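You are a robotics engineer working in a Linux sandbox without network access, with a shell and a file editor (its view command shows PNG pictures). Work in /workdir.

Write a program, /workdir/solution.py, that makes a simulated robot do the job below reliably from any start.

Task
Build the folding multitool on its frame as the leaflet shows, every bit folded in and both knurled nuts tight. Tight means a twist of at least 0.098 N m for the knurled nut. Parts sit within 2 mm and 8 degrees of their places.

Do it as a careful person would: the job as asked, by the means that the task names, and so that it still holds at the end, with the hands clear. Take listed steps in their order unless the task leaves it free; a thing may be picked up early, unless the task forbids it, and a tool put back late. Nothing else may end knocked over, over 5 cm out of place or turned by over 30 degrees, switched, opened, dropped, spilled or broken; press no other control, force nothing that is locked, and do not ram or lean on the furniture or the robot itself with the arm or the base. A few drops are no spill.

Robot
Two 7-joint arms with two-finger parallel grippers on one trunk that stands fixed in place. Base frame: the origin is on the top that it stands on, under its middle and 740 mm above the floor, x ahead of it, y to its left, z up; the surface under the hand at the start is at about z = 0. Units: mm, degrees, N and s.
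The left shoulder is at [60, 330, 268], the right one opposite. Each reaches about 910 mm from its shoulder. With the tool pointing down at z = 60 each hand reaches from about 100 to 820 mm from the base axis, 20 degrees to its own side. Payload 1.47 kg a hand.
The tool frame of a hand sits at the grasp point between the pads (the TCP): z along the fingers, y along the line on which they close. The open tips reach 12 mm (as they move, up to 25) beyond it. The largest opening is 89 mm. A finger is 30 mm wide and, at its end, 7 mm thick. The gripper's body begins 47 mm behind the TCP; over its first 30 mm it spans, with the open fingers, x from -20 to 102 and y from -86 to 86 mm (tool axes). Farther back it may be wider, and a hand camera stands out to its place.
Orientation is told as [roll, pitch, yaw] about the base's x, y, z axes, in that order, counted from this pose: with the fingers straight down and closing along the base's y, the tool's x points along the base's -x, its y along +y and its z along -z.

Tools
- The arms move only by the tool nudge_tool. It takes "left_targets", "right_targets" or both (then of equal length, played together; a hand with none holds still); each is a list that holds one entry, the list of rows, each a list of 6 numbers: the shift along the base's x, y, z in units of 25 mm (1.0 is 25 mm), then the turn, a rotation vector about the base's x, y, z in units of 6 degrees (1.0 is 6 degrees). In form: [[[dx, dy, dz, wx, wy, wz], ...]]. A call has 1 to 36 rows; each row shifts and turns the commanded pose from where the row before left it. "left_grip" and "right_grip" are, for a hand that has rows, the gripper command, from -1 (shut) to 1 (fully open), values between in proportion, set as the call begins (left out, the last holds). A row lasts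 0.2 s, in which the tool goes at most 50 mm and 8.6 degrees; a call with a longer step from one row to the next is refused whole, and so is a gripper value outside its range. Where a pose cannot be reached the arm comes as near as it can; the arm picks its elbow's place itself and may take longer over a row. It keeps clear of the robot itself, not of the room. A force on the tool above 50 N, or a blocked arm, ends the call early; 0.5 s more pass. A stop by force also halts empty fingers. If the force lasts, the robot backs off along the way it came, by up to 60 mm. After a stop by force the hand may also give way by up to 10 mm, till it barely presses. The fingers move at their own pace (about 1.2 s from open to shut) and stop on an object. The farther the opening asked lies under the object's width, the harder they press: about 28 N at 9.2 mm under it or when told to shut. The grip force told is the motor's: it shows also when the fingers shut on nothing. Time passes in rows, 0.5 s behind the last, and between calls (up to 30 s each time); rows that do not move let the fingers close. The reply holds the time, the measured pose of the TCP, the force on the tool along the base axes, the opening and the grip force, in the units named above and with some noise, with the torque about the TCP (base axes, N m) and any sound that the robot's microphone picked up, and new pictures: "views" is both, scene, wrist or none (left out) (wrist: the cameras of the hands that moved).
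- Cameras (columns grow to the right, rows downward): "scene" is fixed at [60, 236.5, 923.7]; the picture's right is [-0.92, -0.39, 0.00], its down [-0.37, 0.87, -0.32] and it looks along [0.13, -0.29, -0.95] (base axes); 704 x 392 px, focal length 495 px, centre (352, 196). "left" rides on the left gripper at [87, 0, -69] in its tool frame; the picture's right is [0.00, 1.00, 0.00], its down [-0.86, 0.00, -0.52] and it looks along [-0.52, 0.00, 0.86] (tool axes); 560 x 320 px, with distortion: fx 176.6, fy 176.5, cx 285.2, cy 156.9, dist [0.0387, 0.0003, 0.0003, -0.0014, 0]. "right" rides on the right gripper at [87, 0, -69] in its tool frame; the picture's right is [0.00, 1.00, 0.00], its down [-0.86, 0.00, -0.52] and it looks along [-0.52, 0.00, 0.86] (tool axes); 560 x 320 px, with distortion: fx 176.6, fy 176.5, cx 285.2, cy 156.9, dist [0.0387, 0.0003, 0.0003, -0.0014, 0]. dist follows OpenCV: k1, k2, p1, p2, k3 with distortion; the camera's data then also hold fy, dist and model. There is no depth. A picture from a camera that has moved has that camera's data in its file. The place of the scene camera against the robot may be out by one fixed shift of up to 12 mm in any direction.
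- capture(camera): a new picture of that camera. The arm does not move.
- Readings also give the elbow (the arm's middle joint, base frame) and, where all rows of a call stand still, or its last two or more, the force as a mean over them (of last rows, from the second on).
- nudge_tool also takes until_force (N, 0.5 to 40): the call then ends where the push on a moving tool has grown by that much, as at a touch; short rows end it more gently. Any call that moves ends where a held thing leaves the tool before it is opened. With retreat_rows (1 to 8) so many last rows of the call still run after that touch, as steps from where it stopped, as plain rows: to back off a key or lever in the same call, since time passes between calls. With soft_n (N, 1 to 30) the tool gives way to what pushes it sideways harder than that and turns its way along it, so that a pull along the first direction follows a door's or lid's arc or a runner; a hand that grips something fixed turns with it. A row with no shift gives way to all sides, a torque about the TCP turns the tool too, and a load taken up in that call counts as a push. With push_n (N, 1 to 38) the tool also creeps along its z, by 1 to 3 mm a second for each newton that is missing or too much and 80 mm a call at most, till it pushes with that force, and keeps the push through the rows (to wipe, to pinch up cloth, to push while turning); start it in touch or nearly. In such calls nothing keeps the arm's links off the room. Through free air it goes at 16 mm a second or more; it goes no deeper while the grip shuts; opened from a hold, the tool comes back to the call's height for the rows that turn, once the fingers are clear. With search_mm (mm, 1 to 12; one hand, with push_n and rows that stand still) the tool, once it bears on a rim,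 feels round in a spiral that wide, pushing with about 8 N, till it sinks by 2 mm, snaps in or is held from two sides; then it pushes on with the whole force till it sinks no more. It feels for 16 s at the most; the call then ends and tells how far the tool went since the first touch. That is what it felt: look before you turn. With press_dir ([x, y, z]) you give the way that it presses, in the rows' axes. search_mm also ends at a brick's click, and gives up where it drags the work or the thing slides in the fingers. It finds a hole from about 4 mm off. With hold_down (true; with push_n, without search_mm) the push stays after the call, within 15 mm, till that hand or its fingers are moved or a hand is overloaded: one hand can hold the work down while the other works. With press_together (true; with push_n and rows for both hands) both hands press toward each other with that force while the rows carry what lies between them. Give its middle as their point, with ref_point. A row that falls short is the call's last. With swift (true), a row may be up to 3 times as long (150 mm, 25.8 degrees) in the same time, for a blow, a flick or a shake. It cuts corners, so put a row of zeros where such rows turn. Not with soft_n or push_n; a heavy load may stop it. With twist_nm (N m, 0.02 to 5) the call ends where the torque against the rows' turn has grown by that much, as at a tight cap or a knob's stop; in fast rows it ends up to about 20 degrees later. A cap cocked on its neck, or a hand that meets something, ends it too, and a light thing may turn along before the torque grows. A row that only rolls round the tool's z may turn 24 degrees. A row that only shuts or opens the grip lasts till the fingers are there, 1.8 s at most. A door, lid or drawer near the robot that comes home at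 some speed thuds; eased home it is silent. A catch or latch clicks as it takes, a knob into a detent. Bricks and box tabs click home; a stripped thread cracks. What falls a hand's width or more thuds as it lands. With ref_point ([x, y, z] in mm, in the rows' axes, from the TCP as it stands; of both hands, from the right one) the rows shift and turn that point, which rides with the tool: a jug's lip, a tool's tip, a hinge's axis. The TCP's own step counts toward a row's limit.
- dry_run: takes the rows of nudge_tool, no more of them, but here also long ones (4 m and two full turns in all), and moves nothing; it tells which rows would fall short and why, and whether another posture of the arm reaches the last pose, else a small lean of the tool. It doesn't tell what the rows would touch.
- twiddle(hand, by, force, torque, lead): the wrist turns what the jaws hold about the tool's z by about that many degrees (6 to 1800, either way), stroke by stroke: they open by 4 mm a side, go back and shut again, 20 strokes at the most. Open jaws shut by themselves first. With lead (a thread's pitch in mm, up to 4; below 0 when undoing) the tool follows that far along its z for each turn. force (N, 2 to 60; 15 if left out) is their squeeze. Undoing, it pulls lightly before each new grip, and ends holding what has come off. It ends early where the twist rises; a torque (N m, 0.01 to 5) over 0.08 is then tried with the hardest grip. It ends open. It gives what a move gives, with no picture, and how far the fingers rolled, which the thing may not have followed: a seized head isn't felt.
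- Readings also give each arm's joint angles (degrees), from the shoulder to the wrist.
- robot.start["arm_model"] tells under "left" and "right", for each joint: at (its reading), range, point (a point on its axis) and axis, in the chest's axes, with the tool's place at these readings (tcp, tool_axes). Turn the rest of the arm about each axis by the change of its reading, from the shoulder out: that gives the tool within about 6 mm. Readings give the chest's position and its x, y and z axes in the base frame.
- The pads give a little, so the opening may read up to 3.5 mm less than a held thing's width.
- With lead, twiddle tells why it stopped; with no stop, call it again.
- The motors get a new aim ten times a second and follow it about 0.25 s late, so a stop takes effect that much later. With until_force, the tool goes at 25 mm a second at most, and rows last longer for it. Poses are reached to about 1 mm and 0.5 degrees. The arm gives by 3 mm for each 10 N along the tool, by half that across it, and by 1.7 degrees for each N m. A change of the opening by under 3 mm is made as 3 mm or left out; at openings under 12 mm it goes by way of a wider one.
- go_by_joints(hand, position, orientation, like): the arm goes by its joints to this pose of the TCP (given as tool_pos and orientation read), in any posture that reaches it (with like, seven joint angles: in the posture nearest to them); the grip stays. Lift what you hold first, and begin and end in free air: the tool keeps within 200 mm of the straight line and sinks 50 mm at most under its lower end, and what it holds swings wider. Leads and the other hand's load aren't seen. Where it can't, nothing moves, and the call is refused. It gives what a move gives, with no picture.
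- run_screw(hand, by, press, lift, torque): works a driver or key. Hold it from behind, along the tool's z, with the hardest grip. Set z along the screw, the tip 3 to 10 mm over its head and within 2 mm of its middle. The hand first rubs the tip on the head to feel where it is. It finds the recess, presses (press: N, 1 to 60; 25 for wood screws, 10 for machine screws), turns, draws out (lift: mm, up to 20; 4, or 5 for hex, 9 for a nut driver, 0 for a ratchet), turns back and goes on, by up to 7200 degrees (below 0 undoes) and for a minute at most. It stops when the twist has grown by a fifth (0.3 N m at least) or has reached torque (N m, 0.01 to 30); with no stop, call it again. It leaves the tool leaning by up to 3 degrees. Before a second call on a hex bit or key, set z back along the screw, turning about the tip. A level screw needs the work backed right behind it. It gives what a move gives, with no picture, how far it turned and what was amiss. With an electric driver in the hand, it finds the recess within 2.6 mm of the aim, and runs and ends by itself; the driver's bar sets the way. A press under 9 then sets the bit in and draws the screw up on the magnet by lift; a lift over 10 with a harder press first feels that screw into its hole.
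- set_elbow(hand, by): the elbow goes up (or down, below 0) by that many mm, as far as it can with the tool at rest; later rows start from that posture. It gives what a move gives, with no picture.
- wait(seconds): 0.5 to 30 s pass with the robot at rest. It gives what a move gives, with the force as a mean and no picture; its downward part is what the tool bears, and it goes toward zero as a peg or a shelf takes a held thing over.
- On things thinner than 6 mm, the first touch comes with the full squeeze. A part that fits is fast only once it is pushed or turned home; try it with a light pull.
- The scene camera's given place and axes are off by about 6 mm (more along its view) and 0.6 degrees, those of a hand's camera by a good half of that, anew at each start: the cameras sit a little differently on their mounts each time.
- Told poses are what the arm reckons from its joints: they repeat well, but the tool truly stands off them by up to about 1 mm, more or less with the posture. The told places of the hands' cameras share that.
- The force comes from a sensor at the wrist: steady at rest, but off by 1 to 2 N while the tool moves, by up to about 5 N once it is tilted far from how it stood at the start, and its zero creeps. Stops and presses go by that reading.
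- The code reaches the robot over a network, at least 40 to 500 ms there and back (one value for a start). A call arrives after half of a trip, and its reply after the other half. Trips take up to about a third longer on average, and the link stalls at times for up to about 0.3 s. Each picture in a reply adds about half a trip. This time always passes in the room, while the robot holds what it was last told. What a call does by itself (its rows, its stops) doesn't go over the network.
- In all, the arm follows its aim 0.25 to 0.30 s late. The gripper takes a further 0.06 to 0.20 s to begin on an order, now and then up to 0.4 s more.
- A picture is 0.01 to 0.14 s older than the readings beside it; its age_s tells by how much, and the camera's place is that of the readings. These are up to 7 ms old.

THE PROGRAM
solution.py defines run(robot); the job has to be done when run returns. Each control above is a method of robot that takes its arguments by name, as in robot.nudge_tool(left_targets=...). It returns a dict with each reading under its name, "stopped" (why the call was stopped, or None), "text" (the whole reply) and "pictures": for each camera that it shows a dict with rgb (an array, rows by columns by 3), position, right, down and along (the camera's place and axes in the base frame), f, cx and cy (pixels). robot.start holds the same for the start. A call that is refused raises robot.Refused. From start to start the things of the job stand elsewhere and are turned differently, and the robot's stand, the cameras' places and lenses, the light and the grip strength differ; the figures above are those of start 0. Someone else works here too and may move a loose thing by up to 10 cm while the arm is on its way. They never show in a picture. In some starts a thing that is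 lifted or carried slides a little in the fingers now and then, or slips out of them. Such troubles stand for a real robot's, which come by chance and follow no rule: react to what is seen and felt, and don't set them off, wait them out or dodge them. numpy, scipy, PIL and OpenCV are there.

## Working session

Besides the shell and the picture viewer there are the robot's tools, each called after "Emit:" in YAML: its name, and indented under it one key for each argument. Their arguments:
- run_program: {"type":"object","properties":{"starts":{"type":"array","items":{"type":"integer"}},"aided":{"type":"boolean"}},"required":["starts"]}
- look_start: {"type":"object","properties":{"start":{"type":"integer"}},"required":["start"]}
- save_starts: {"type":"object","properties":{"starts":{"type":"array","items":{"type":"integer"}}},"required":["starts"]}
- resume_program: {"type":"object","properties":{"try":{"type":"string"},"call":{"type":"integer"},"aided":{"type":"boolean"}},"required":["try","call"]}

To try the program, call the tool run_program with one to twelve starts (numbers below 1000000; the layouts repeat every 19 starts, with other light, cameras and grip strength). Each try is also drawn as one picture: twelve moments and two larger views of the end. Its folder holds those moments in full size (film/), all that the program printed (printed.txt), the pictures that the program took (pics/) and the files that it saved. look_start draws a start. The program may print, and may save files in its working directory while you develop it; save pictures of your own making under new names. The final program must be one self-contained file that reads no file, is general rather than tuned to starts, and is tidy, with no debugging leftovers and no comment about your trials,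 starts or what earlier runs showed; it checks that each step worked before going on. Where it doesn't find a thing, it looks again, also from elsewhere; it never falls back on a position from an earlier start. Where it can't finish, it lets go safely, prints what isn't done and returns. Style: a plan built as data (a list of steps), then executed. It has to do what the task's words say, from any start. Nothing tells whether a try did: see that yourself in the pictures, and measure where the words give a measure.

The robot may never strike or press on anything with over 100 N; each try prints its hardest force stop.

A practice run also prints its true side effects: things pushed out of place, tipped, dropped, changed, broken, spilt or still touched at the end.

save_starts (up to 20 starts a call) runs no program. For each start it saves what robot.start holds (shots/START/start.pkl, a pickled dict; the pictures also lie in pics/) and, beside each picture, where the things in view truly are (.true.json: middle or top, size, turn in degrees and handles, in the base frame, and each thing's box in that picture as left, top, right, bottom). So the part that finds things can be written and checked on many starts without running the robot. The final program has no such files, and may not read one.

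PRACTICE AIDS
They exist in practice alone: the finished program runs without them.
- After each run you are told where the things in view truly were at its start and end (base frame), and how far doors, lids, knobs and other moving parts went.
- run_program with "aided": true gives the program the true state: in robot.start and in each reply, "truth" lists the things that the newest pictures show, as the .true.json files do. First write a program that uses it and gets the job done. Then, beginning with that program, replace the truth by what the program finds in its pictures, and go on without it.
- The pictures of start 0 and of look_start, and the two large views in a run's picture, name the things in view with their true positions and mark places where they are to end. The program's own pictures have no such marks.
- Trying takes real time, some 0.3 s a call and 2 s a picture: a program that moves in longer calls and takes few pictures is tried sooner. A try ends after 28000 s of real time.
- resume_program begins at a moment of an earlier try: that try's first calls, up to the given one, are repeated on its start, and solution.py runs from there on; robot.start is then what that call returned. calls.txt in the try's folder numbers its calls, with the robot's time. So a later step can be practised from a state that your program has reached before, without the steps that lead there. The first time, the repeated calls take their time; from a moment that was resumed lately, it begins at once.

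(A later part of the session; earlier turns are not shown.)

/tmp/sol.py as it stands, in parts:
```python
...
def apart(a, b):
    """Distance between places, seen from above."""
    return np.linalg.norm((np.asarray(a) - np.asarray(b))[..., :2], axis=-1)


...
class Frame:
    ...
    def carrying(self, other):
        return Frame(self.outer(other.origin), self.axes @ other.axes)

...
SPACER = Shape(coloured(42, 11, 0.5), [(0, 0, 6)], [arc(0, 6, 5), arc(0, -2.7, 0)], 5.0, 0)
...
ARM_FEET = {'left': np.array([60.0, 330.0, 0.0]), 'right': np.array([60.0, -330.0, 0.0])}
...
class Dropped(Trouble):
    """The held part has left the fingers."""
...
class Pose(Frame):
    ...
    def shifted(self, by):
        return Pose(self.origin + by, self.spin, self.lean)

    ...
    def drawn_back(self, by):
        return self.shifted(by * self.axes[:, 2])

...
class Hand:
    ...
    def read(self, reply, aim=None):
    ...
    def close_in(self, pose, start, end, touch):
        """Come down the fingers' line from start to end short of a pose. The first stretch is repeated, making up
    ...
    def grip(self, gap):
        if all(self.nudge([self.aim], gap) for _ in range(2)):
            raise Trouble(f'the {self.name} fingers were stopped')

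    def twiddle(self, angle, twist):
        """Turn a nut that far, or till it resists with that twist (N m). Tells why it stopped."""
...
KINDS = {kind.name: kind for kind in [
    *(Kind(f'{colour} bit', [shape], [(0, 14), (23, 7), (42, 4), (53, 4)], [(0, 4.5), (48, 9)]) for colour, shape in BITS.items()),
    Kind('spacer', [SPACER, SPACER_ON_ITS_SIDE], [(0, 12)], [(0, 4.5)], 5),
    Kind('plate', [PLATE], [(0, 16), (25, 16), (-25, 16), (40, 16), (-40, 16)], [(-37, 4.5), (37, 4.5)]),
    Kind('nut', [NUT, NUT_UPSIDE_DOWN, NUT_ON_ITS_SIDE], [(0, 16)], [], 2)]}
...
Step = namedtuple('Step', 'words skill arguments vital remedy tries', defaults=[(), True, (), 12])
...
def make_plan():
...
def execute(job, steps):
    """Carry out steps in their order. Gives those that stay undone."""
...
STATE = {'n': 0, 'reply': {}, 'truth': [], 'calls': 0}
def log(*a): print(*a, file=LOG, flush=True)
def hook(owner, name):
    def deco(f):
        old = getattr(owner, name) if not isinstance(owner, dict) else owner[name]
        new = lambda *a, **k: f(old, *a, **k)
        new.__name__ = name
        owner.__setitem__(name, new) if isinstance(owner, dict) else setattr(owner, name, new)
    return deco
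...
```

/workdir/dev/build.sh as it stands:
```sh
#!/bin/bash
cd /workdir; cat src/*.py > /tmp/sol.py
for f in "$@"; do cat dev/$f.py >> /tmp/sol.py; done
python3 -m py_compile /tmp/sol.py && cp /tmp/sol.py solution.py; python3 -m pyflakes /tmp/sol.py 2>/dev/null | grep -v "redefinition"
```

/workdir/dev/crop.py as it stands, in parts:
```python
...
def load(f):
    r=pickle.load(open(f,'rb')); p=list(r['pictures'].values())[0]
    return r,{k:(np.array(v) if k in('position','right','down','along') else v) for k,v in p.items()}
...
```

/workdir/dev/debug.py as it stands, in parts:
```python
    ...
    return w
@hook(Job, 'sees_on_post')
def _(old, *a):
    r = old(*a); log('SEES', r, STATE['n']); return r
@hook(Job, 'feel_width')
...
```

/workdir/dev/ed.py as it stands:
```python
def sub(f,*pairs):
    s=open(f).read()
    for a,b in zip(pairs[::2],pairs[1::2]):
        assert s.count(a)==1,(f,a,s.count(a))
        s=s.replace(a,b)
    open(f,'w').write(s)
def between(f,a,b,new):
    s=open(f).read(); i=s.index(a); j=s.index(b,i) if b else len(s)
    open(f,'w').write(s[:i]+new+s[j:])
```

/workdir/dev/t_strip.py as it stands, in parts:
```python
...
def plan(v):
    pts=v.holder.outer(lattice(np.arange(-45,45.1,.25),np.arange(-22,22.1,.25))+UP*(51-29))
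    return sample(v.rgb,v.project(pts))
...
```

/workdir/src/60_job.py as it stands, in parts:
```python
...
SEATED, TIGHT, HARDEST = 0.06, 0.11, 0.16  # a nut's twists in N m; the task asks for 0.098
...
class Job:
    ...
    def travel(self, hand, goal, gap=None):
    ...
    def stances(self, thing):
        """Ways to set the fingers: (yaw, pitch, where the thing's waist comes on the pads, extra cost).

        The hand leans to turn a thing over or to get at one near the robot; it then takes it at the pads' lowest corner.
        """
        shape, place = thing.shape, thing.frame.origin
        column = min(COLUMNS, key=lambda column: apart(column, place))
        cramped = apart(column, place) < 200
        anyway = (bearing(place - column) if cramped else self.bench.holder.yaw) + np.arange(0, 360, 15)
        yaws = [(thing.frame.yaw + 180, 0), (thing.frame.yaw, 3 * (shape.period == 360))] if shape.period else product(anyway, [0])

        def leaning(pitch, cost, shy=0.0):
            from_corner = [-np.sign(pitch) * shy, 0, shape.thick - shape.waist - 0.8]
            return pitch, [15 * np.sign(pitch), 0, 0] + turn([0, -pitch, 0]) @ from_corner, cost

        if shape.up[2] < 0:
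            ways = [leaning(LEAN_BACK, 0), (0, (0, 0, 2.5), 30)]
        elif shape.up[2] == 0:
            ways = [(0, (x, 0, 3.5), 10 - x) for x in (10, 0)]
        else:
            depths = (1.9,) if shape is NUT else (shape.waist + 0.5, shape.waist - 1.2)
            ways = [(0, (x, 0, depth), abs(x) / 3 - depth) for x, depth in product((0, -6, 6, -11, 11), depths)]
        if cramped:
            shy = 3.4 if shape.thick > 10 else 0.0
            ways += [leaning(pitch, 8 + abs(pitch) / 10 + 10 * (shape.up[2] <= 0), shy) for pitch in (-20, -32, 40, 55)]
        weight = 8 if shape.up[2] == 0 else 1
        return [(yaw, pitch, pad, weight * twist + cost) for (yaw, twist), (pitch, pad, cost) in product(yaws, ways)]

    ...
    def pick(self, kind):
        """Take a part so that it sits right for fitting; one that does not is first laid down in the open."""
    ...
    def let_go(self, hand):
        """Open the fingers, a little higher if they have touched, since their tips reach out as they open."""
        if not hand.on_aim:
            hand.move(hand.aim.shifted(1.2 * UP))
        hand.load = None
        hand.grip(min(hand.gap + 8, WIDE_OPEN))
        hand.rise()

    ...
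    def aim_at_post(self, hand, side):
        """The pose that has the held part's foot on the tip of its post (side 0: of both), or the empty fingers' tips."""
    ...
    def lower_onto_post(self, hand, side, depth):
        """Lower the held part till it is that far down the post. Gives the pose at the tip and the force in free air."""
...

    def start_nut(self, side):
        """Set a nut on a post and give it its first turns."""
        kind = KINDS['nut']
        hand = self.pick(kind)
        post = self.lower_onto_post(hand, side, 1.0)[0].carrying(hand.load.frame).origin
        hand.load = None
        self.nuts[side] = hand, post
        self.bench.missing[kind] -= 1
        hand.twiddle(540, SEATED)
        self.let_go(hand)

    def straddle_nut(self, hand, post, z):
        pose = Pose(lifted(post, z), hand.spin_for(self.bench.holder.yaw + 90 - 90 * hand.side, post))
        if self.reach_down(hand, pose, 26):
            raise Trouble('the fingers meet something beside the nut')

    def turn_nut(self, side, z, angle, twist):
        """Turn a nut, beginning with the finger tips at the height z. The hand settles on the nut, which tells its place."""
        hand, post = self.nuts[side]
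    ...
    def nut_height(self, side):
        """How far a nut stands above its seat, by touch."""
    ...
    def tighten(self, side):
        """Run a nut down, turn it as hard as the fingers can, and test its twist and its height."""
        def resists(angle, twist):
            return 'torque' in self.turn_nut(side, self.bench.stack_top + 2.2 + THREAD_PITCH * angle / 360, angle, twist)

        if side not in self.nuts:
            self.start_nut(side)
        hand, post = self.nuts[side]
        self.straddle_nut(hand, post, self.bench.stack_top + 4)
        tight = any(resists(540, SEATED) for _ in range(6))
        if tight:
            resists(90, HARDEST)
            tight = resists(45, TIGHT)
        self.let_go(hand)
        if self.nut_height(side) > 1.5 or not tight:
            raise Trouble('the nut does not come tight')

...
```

View /tmp/m.png

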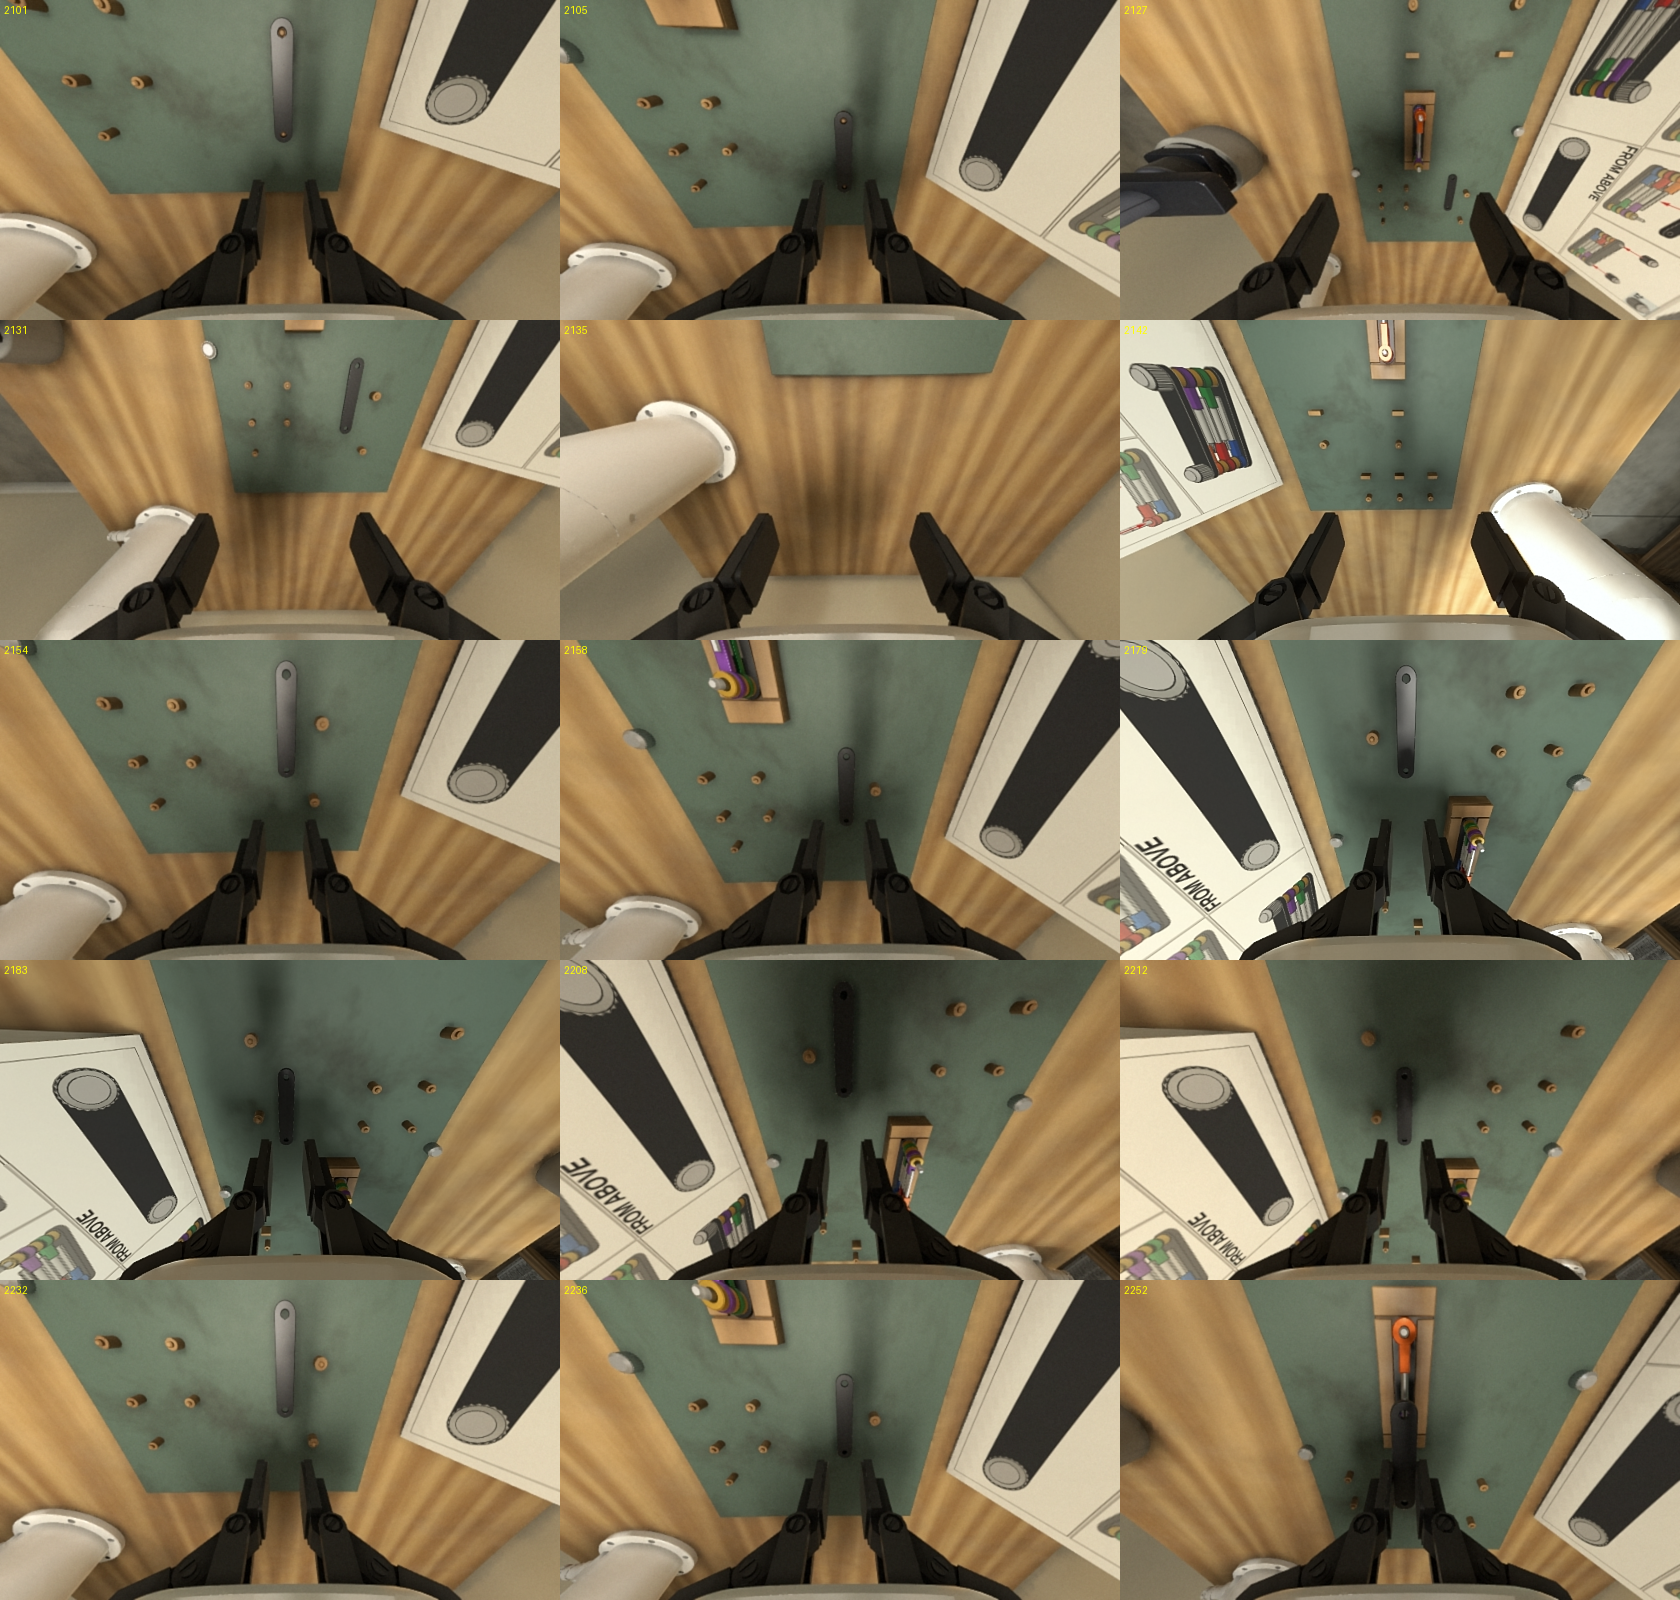

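```bash
cd /workdir; grep -n "LETGO\|MEAS\|SEES\|TROUBLE" runs/056_start135/log.txt | cut -c1-150; python3 - <<'E'
import sys; sys.path.insert(0,'dev')
from ed import sub
sub('src/60_job.py',"for pitch in (-20, -32, 40, 55)]","for pitch in (-20, -32, 40, 55, 65)]")
E
cat > dev/exp18.py <<'E'

@hook(Job, 'stances')
def _(old, j, thing):
    ways = old(j, thing)
    steep = [w for w in ways if w[1] == 65]
    return steep if steep and apart(thing.frame.origin, ARM_FEET['right']) < 140 else ways
@hook(globals(), 'run')
def _(old, robot):
  try:
    job = Job(robot); plan = make_plan()
    execute(job, plan[:2])
    kind = KINDS['nut']
    job.bench.loose = [t for t in job.bench.loose if t.kind is not kind or apart(t.frame.origin, ARM_FEET['right']) < 150]
    job.bench.missing[kind] = 1
    print(execute(job, [Step('pick', Job.pick, (kind,), tries=3)]), job.active.gap)
  except Exception: log(traceback.format_exc()); print(traceback.format_exc()[-700:])
E
dev/build.sh debug exp18
```

```text
92:MEAS green bit 0 True 1.53 [397.63  69.64  14.  ] y-87.0 t0.0 [24, 25] TRUE [398.0, 42.0, 13.0] y-85.0 t90
108:LETGO green bit foot 9.9 F [0.0, -0.1, 0.1]
127:MEAS green bit 0 True 1.84 [409.89  68.18  14.  ] y-128.0 t0.0 [26, 27] TRUE [394.0, 48.0, 12.0] y-128.0 t180
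163:LETGO green bit foot 34.8 F [0.0, -0.2, 0.0]
172:SEES True 29
```

Emit:
run_program:
  starts: [144,139,125]
  aided: true

```text
start 144: the program ran to its end; ended at 259 s after 192 calls; force stops 0; side effects: tool nut is still touched; picture: runs/057_start144/film.png
truly, at the start (base frame, mm): blue hex bit middle [305.0, 214.0, 24.0], turned -90.0 degrees; brass spacer middle [195.0, -115.0, 24.0], turned -90.0 degrees; green star bit middle [250.0, 113.0, 24.0], turned -90.0 degrees; brass spacer middle [195.0, -160.0, 24.0], turned -90.0 degrees; red hex bit middle [195.0, 213.0, 24.0], turned -90.0 degrees; brass spacer middle [195.0, -205.0, 24.0], turned -90.0 degrees; purple cross bit middle [360.0, 114.0, 24.0], turned -90.0 degrees; brass spacer middle [243.0, -115.0, 24.0], turned -90.0 degrees; orange hex bit middle [250.0, 213.0, 24.0], turned -90.0 degrees; brass spacer middle [243.0, -160.0, 24.0], turned -90.0 degrees; black side plate middle [355.0, -165.0, 23.0], turned -90.0 degrees; knurled nut middle [150.0, -332.0, 5.0], turned 1.0 degrees; knurled nut middle [236.0, -86.0, 14.0], turned -76.0 degrees; multitool leaflet middle [559.0, -20.0, 133.0], turned -89.0 degrees; multitool frame middle [260.0, -5.0, 45.0], turned -90.0 degrees; multitool job board middle [285.0, -5.0, 14.0], turned -90.0 degrees
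truly, at the end (base frame, mm): blue hex bit middle [305.0, 214.0, 24.0], turned -90.0 degrees; brass spacer middle [195.0, -115.0, 24.0], turned -90.0 degrees; green star bit middle [250.0, 113.0, 24.0], turned -90.0 degrees; brass spacer middle [195.0, -160.0, 24.0], turned -90.0 degrees; red hex bit middle [195.0, 213.0, 24.0], turned -90.0 degrees; purple cross bit middle [360.0, 114.0, 24.0], turned -90.0 degrees; brass spacer middle [243.0, -115.0, 24.0], turned -90.0 degrees; orange hex bit middle [250.0, 213.0, 24.0], turned -90.0 degrees; black side plate middle [355.0, -165.0, 23.0], turned -90.0 degrees; knurled nut middle [349.0, -23.0, 82.0], turned -73.0 degrees; knurled nut middle [236.0, -86.0, 14.0], turned -76.0 degrees; multitool frame middle [260.0, -5.0, 45.0], turned -90.0 degrees; multitool job board middle [285.0, -5.0, 14.0], turned -90.0 degrees; multitool leaflet middle [559.0, -20.0, 133.0], turned -89.0 degrees
[] 15.6

start 139: the program ran to its end; ended at 274 s after 223 calls; force stops 0; side effects: none; picture: runs/057_start139/film.png
truly, at the start (base frame, mm): blue hex bit middle [355.0, 214.0, 24.0], turned -90.0 degrees; brass spacer middle [245.0, -115.0, 24.0], turned -90.0 degrees; green star bit middle [300.0, 114.0, 24.0], turned -90.0 degrees; brass spacer middle [245.0, -160.0, 24.0], turned -90.0 degrees; red hex bit middle [245.0, 213.0, 24.0], turned -90.0 degrees; brass spacer middle [245.0, -205.0, 24.0], turned -90.0 degrees; purple cross bit middle [410.0, 114.0, 24.0], turned -90.0 degrees; brass spacer middle [293.0, -115.0, 24.0], turned -90.0 degrees; orange hex bit middle [300.0, 214.0, 24.0], turned -90.0 degrees; brass spacer middle [293.0, -160.0, 24.0], turned -90.0 degrees; black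 side plate middle [405.0, -165.0, 23.0], turned -90.0 degrees; knurled nut middle [231.0, 42.0, 14.0], turned 29.0 degrees; knurled nut middle [178.0, -268.0, 5.0], turned 71.0 degrees; multitool frame middle [310.0, -5.0, 45.0], turned -90.0 degrees; multitool job board middle [335.0, -5.0, 14.0], turned -90.0 degrees; multitool leaflet middle [601.0, -35.0, 133.0], turned -89.0 degrees
truly, at the end (base frame, mm): blue hex bit middle [355.0, 214.0, 24.0], turned -90.0 degrees; brass spacer middle [245.0, -115.0, 24.0], turned -90.0 degrees; green star bit middle [300.0, 114.0, 24.0], turned -90.0 degrees; brass spacer middle [245.0, -160.0, 24.0], turned -90.0 degrees; red hex bit middle [245.0, 213.0, 24.0], turned -90.0 degrees; brass spacer middle [245.0, -205.0, 24.0], turned -90.0 degrees; purple cross bit middle [410.0, 114.0, 24.0], turned -90.0 degrees; brass spacer middle [293.0, -115.0, 24.0], turned -90.0 degrees; orange hex bit middle [300.0, 214.0, 24.0], turned -90.0 degrees; brass spacer middle [293.0, -160.0, 24.0], turned -90.0 degrees; black side plate middle [405.0, -165.0, 23.0], turned -90.0 degrees; knurled nut middle [231.0, 42.0, 14.0], turned 29.0 degrees; knurled nut middle [178.0, -268.0, 5.0], turned 71.0 degrees; multitool frame middle [310.0, -5.0, 45.0], turned -90.0 degrees; multitool job board middle [335.0, -5.0, 14.0], turned -90.0 degrees; multitool leaflet middle [601.0, -35.0, 133.0], turned -89.0 degrees
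pick: the fingers do not get down beside the nut
pick: the fingers do not get down beside the nut
pick: the fingers do not get down beside the nut
[Step(words='pick', skill=<function Job.pick at 0x7f874b321b20>, arguments=(<<run_path>.Kind object at 0x7f874bdab8a0>,), vital=True, remedy=(), tries=3)] 35.2

start 125: the program ran to its end; ended at 217 s after 184 calls; force stops 0; side effects: tool nut is still touched; picture: runs/057_start125/film.png
truly, at the start (base frame, mm): blue hex bit middle [305.0, 213.0, 24.0], turned -90.0 degrees; brass spacer middle [195.0, -115.0, 24.0], turned -90.0 degrees; green star bit middle [250.0, 113.0, 24.0], turned -90.0 degrees; brass spacer middle [195.0, -160.0, 24.0], turned -90.0 degrees; red hex bit middle [195.0, 213.0, 24.0], turned -90.0 degrees; brass spacer middle [195.0, -205.0, 24.0], turned -90.0 degrees; purple cross bit middle [360.0, 113.0, 24.0], turned -90.0 degrees; brass spacer middle [243.0, -115.0, 24.0], turned -90.0 degrees; orange hex bit middle [250.0, 213.0, 24.0], turned -90.0 degrees; brass spacer middle [243.0, -160.0, 24.0], turned -90.0 degrees; black side plate middle [355.0, -165.0, 23.0], turned -90.0 degrees; knurled nut middle [150.0, -332.0, 5.0], turned 1.0 degrees; knurled nut middle [236.0, -86.0, 14.0], turned -76.0 degrees; multitool leaflet middle [559.0, -20.0, 133.0], turned -89.0 degrees; multitool frame middle [260.0, -5.0, 45.0], turned -90.0 degrees; multitool job board middle [285.0, -5.0, 14.0], turned -90.0 degrees
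truly, at the end (base frame, mm): blue hex bit middle [305.0, 213.0, 24.0], turned -90.0 degrees; brass spacer middle [195.0, -115.0, 24.0], turned -90.0 degrees; green star bit middle [250.0, 113.0, 24.0], turned -90.0 degrees; brass spacer middle [195.0, -160.0, 24.0], turned -90.0 degrees; red hex bit middle [195.0, 213.0, 24.0], turned -90.0 degrees; purple cross bit middle [360.0, 113.0, 24.0], turned -90.0 degrees; brass spacer middle [243.0, -115.0, 24.0], turned -90.0 degrees; orange hex bit middle [250.0, 213.0, 24.0], turned -90.0 degrees; black side plate middle [355.0, -165.0, 23.0], turned -90.0 degrees; knurled nut middle [349.0, -22.0, 81.0], turned -72.0 degrees; knurled nut middle [236.0, -86.0, 14.0], turned -76.0 degrees; multitool frame middle [260.0, -5.0, 45.0], turned -90.0 degrees; multitool job board middle [285.0, -5.0, 14.0], turned -90.0 degrees; multitool leaflet middle [559.0, -20.0, 133.0], turned -89.0 degrees
[] 15.5
```

```bash
cd /workdir; for s in 144 125; do grep "GRASP\|LETGO\|MEAS\|TROUBLE" runs/057_start$s/log.txt | cut -c1-130; echo; done; grep -B3 "GRASP\|TROUBLE" runs/057_start139/log.txt | grep -v "NOREACH\|^--\|view" | cut -c1-150 | tail -22
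```

```text
GRASP right [ 150.12 -327.65   18.89] -29 lean 65 gap 27 cost 27.0 False
MEAS nut 0 True 1.90 [ 149.67 -332.29   10.5 ] y0.0 t0.0 [24, 25] TRUE [150.0, -332.0, 5.0] y1.0 t0
GRASP right [ 146.85 -331.46   14.39] -16 lean 65 gap 27 cost 156.2 False
LETGO nut foot 11.9 F [-1.5, 0.2, 0.2]
GRASP right [349.32 -18.97  10.5 ] -105 lean 0 gap 27 cost 3.7 True
MEAS nut 0 True 1.85 [349.29 -22.51  19.5 ] y0.0 t0.0 [26, 27] TRUE [349.0, -22.0, 14.0] y-73.0 t0
GRASP right [349.29 -22.51  10.5 ] -105 lean 0 gap 27 cost 0.7 True

GRASP right [ 151.84 -326.8    18.89] -29 lean 65 gap 27 cost 27.0 False
MEAS nut 0 True 1.87 [ 149.71 -332.27   10.5 ] y0.0 t0.0 [24, 25] TRUE [150.0, -332.0, 5.0] y1.0 t0
GRASP right [ 146.89 -331.43   14.39] -16 lean 65 gap 27 cost 156.2 False
LETGO nut foot 11.7 F [0.1, 0.2, 0.0]
GRASP right [349.11 -19.07  10.5 ] -105 lean 0 gap 27 cost 3.7 True
MEAS nut 0 True 1.82 [349.42 -22.57  19.5 ] y0.0 t0.0 [26, 27] TRUE [349.0, -23.0, 14.0] y-72.0 t0
GRASP right [349.42 -22.57  10.5 ] -105 lean 0 gap 27 cost 0.7 True

GRASP right [ 178.1  -265.17   18.89] -47 lean 65 gap 27 cost 87.3 False
GRASP right [ 176.08 -266.01   14.39] -47 lean 65 gap 27 cost 162.5 False
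    r t166 [ 285.2 -384.2   89.4] -47.5 [47.9 43.9] F [-0.9, 0.4, -1.1] M [0.09, 0.04, -0.06] g 27.2 0.1 E [218, -395, 512] J [-18, 25, -14, 122, 18, 
    r t172 [ 201.3 -292.5   31.2] -47.5 [47.8 43.8] F [-0.6, 0.3, -1.3] M [0.1, 0.06, -0.03] g 27.2 0.1 E [198, -382, 527] J [-19, 20, -5, 146, 23, 79
    r t174 [ 188.6 -278.9   22.7] -47.5 [47.9 43.9] F [-1.2, 0.7, -0.8] M [0.13, 0.07, -0.03] g 27.2 0.0 E [197, -384, 527] J [-21, 20, -1, 149, 24, 7
TROUBLE the fingers do not get down beside the nut
GRASP right [ 176.71 -265.57   14.39] -62 lean 65 gap 27 cost 164.9 False
GRASP right [ 176.76 -265.64   14.39] -62 lean 65 gap 27 cost 161.9 False
    r t212 [ 251.6 -408.5   89.7] -62.3 [57.6 30.1] F [-0.6, 0.5, -2.2] M [0.24, 0.08, -0.05] g 27.2 0.0 E [187, -414, 524] J [-28, 21, -17, 129, 20, 
    r t219 [ 192.6 -296.2   30.8] -62.3 [57.6 30.1] F [-0.6, 0.2, -2.0] M [0.23, 0.08, -0.05] g 27.2 0.0 E [171, -402, 534] J [-32, 16, -3, 152, 26, 7
    r t221 [ 184.1 -279.6   22.5] -62.3 [57.7 30.1] F [-0.7, 0.8, -1.0] M [0.24, 0.05, -0.08] g 27.2 0.5 E [171, -406, 534] J [-35, 17, 2, 155, 27, 72
TROUBLE the fingers do not get down beside the nut
GRASP right [ 175.64 -266.67   14.39] -32 lean 65 gap 27 cost 166.0 False
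GRASP right [ 175.44 -266.51   14.39] -32 lean 65 gap 27 cost 163.0 False
    r t260 [ 311.8 -352.5   89.8] -32.1 [34.7 55. ] F [-0.6, 0.4, -0.6] M [0.0, 0.02, 0.0] g 27.2 0.0 E [242, -371, 500] J [-10, 29, -10, 115, 15, 102
    r t266 [ 205.1 -285.    31.2] -32.0 [34.7 55.1] F [-0.6, 0.2, -0.5] M [0.01, 0.01, -0.02] g 27.2 0.0 E [216, -358, 520] J [-9, 22, -4, 141, 19, 82
    r t268 [ 191.1 -276.2   22.7] -32.0 [34.7 55. ] F [-0.7, 0.4, -0.2] M [0.02, 0.01, 0.0] g 27.2 0.1 E [216, -361, 520] J [-11, 22, -1, 144, 19, 78,
TROUBLE the fingers do not get down beside the nut
```

```bash
cd /workdir; python3 - <<'E'
import sys; sys.path.insert(0,'dev')
from ed import sub, between
J='src/60_job.py'
between(J,'    def start_nut(','    def straddle_nut(','''    def start_nut(self, side):
        """Set a nut on a bare post, give it its first turns and feel that it is there. One that slips may be, too."""
        if side in self.nuts:
            return
        hand = self.pick(KINDS['nut'])
        try:
            post = self.lower_onto_post(hand, side, 1.0)[0].carrying(hand.load.frame).origin
        except Dropped:
            post = self.bench.post(side)
        self.nuts[side] = hand, post
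        self.bench.missing[KINDS['nut']] -= 1
        if hand.load:
            hand.load = None
            hand.twiddle(540, SEATED)
        self.let_go(hand)
        self.nut_height(side)

''')
sub(J,'''        if side not in self.nuts:
            self.start_nut(side)
        hand, post = self.nuts[side]
        self.straddle_nut(hand, post, self.bench.stack_top + 4)''','''        self.start_nut(side)
        hand, post = self.nuts[side]
        self.straddle_nut(hand, post, self.bench.stack_top + 4)''')
E
cat > dev/exp19.py <<'E'

@hook(Job, 'lower_onto_post')
def _(old, j, hand, side, depth):
    if STATE.get('once') == side: return old(j, hand, side, depth)
    STATE['once'] = side
    pose = j.aim_at_post(hand, side)
    off = (0, 1.2)[side < 0] + STATE['more']
    j.travel(hand, pose.drawn_back(6).shifted([off, 0, 0]))
    hand.close_in(pose.shifted([off, 0, 0]), 6, 2, 5)
    kind, hand.load = hand.load.kind, None
    hand.grip(24); log('DROP', side, off)
    raise Dropped(kind)
@hook(globals(), 'run')
def _(old, robot):
  try:
    job = Job(robot); plan = make_plan()
    STATE['more'] = 0.7 * (round(robot.start['left_tool_pos'][2] * 10) % 3)
    execute(job, plan[:2])
    job.bench.stack_top = 58
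    for side in (1, -1):
        print(execute(job, [Step('start', Job.start_nut, (side,), tries=3), Step('tighten', Job.tighten, (side,), tries=1)]) and 'undone')
  except Exception: log(traceback.format_exc()); print(traceback.format_exc()[-700:])
E
dev/build.sh debug exp19
```

```text
(no output)
```

Emit:
run_program:
  starts: [135,132,133]
  aided: true

```text
start 135: the program ran to its end; ended at 1044 s after 563 calls; force stops 0; side effects: none; picture: runs/058_start135/film.png
truly, at the start (base frame, mm): blue hex bit middle [355.0, 264.0, 24.0], turned -90.0 degrees; brass spacer middle [245.0, -65.0, 24.0], turned -90.0 degrees; green star bit middle [300.0, 164.0, 24.0], turned -90.0 degrees; brass spacer middle [245.0, -110.0, 24.0], turned -90.0 degrees; red hex bit middle [245.0, 263.0, 24.0], turned -90.0 degrees; brass spacer middle [245.0, -155.0, 24.0], turned -90.0 degrees; purple cross bit middle [410.0, 164.0, 24.0], turned -90.0 degrees; brass spacer middle [293.0, -65.0, 24.0], turned -90.0 degrees; orange hex bit middle [300.0, 264.0, 24.0], turned -90.0 degrees; brass spacer middle [293.0, -110.0, 24.0], turned -90.0 degrees; black side plate middle [405.0, -115.0, 23.0], turned -90.0 degrees; knurled nut middle [461.0, 45.0, 14.0], turned -85.0 degrees; knurled nut middle [205.0, -31.0, 14.0], turned 86.0 degrees; multitool frame middle [310.0, 45.0, 45.0], turned -90.0 degrees; multitool leaflet middle [597.0, 56.0, 133.0], turned -90.0 degrees; multitool job board middle [335.0, 45.0, 14.0], turned -90.0 degrees
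truly, at the end (base frame, mm): blue hex bit middle [355.0, 264.0, 24.0], turned -90.0 degrees; green star bit middle [300.0, 164.0, 24.0], turned -90.0 degrees; brass spacer middle [245.0, -110.0, 24.0], turned -90.0 degrees; red hex bit middle [245.0, 263.0, 24.0], turned -90.0 degrees; brass spacer middle [245.0, -155.0, 24.0], turned -90.0 degrees; purple cross bit middle [410.0, 164.0, 24.0], turned -90.0 degrees; orange hex bit middle [300.0, 264.0, 24.0], turned -90.0 degrees; knurled nut middle [310.0, 8.0, 64.0], turned 60.0 degrees; knurled nut middle [310.0, 82.0, 64.0], turned 19.0 degrees; multitool frame middle [310.0, 45.0, 45.0], turned -90.0 degrees; multitool job board middle [335.0, 45.0, 14.0], turned -90.0 degrees; multitool leaflet middle [597.0, 56.0, 133.0], turned -90.0 degrees
start: the nut slipped out of the fingers
[]
start: the nut slipped out of the fingers
start: the nut is not where it was seen
[]

start 132: the program ran to its end; ended at 695 s after 329 calls; force stops 0; side effects: none; picture: runs/058_start132/film.png
truly, at the start (base frame, mm): blue hex bit middle [305.0, 164.0, 24.0], turned -90.0 degrees; green star bit middle [250.0, 63.0, 24.0], turned -90.0 degrees; red hex bit middle [195.0, 163.0, 24.0], turned -90.0 degrees; brass spacer middle [195.0, -255.0, 24.0], turned -90.0 degrees; purple cross bit middle [360.0, 64.0, 24.0], turned -90.0 degrees; brass spacer middle [243.0, -165.0, 24.0], turned -90.0 degrees; orange hex bit middle [250.0, 163.0, 24.0], turned -90.0 degrees; brass spacer middle [243.0, -210.0, 24.0], turned -90.0 degrees; black side plate middle [355.0, -215.0, 23.0], turned -90.0 degrees; knurled nut middle [196.0, -79.0, 14.0], turned 62.0 degrees; knurled nut middle [392.0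, -248.0, 14.0], turned -64.0 degrees; multitool leaflet middle [553.0, -76.0, 133.0], turned -93.0 degrees; multitool frame middle [260.0, -55.0, 45.0], turned -90.0 degrees; multitool job board middle [285.0, -55.0, 14.0], turned -90.0 degrees
truly, at the end (base frame, mm): brass spacer middle [195.0, -165.0, 24.0], turned -90.0 degrees; green star bit middle [250.0, 64.0, 24.0], turned -90.0 degrees; brass spacer middle [195.0, -210.0, 24.0], turned -90.0 degrees; red hex bit middle [195.0, 164.0, 24.0], turned -90.0 degrees; brass spacer middle [195.0, -255.0, 24.0], turned -90.0 degrees; purple cross bit middle [360.0, 64.0, 24.0], turned -90.0 degrees; brass spacer middle [243.0, -165.0, 24.0], turned -90.0 degrees; orange hex bit middle [250.0, 164.0, 24.0], turned -90.0 degrees; brass spacer middle [243.0, -210.0, 24.0], turned -90.0 degrees; black side plate middle [355.0, -215.0, 23.0], turned -90.0 degrees; knurled nut middle [261.0, -92.0, 64.0], turned 133.0 degrees; knurled nut middle [260.0, -18.0, 64.0], turned -65.0 degrees; multitool frame middle [260.0, -55.0, 45.0], turned -89.0 degrees; multitool job board middle [285.0, -55.0, 14.0], turned -90.0 degrees; multitool leaflet middle [553.0, -76.0, 133.0], turned -93.0 degrees
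start: the fingers missed the nut
start: the nut is not where it was seen
[]
[]

start 133: the program ran to its end; ended at 668 s after 268 calls; force stops 0; side effects: none; picture: runs/058_start133/film.png
truly, at the start (base frame, mm): blue hex bit middle [305.0, 214.0, 24.0], turned -90.0 degrees; brass spacer middle [195.0, -115.0, 24.0], turned -90.0 degrees; green star bit middle [250.0, 113.0, 24.0], turned -90.0 degrees; brass spacer middle [195.0, -160.0, 24.0], turned -90.0 degrees; red hex bit middle [195.0, 213.0, 24.0], turned -90.0 degrees; brass spacer middle [195.0, -205.0, 24.0], turned -90.0 degrees; purple cross bit middle [360.0, 114.0, 24.0], turned -90.0 degrees; brass spacer middle [243.0, -115.0, 24.0], turned -90.0 degrees; orange hex bit middle [250.0, 213.0, 24.0], turned -90.0 degrees; brass spacer middle [243.0, -160.0, 24.0], turned -90.0 degrees; black side plate middle [355.0, -165.0, 23.0], turned -90.0 degrees; knurled nut middle [119.0, 100.0, 5.0], turned -78.0 degrees; knurled nut middle [406.0, -182.0, 14.0], turned -155.0 degrees; multitool leaflet middle [551.0, -18.0, 133.0], turned -92.0 degrees; multitool frame middle [260.0, -5.0, 45.0], turned -90.0 degrees; multitool job board middle [285.0, -5.0, 14.0], turned -90.0 degrees
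truly, at the end (base frame, mm): blue hex bit middle [305.0, 213.0, 24.0], turned -90.0 degrees; brass spacer middle [195.0, -115.0, 24.0], turned -90.0 degrees; green star bit middle [250.0, 113.0, 24.0], turned -90.0 degrees; red hex bit middle [195.0, 213.0, 24.0], turned -90.0 degrees; purple cross bit middle [360.0, 113.0, 24.0], turned -90.0 degrees; brass spacer middle [243.0, -115.0, 24.0], turned -90.0 degrees; orange hex bit middle [250.0, 213.0, 24.0], turned -90.0 degrees; brass spacer middle [243.0, -160.0, 24.0], turned -90.0 degrees; black side plate middle [355.0, -165.0, 23.0], turned -90.0 degrees; knurled nut middle [260.0, 32.0, 64.0], turned -75.0 degrees; knurled nut middle [260.0, -42.0, 64.0], turned -134.0 degrees; multitool frame middle [260.0, -5.0, 45.0], turned -90.0 degrees; multitool job board middle [285.0, -5.0, 14.0], turned -90.0 degrees; multitool leaflet middle [551.0, -18.0, 133.0], turned -92.0 degrees
[]
[]
```

```bash
cd /workdir; grep -h "DROP\|FELT" runs/058_start13[235]/log.txt | cut -c1-24 | tr '\n' ';'; python3 - <<'E'
s=open('/workdir/dev/debug.py').read()
s=s.replace('''@hook(Job, 'sees_on_post')
def _(old, *a):
    r = old(*a); log('SEES', r, STATE['n']); return r''','''@hook(Job, 'sees_on_post')
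def _(old, j, hand, shape, side, top):
    r = old(j, hand, shape, side, top); log('SEES', r, shape is SPACER, STATE['n']); return r''')
open('/workdir/dev/debug.py','w').write(s)
E
dev/build.sh debug; cp -r src /tmp/src_bak5
```

```text
DROP 1 0.0;FELT 73.20015352702369;FELT 68.20003838178516;DROP -1 1.2;FELT 73.40038381662386;FELT 68.60019190857498;DROP 1 0.7;FELT 73.400191908575;FELT 68.700191908575;DROP -1 1.9;FELT 73.1;FELT 68.50015352702368;FELT 66.10049896028401;FELT 72.200191908575;FELT 68.40065248707386;DROP -1 2.59999999999999;FELT 65.70095953878288;FELT 72.20015352702369;FELT 68.60007676351185;
```

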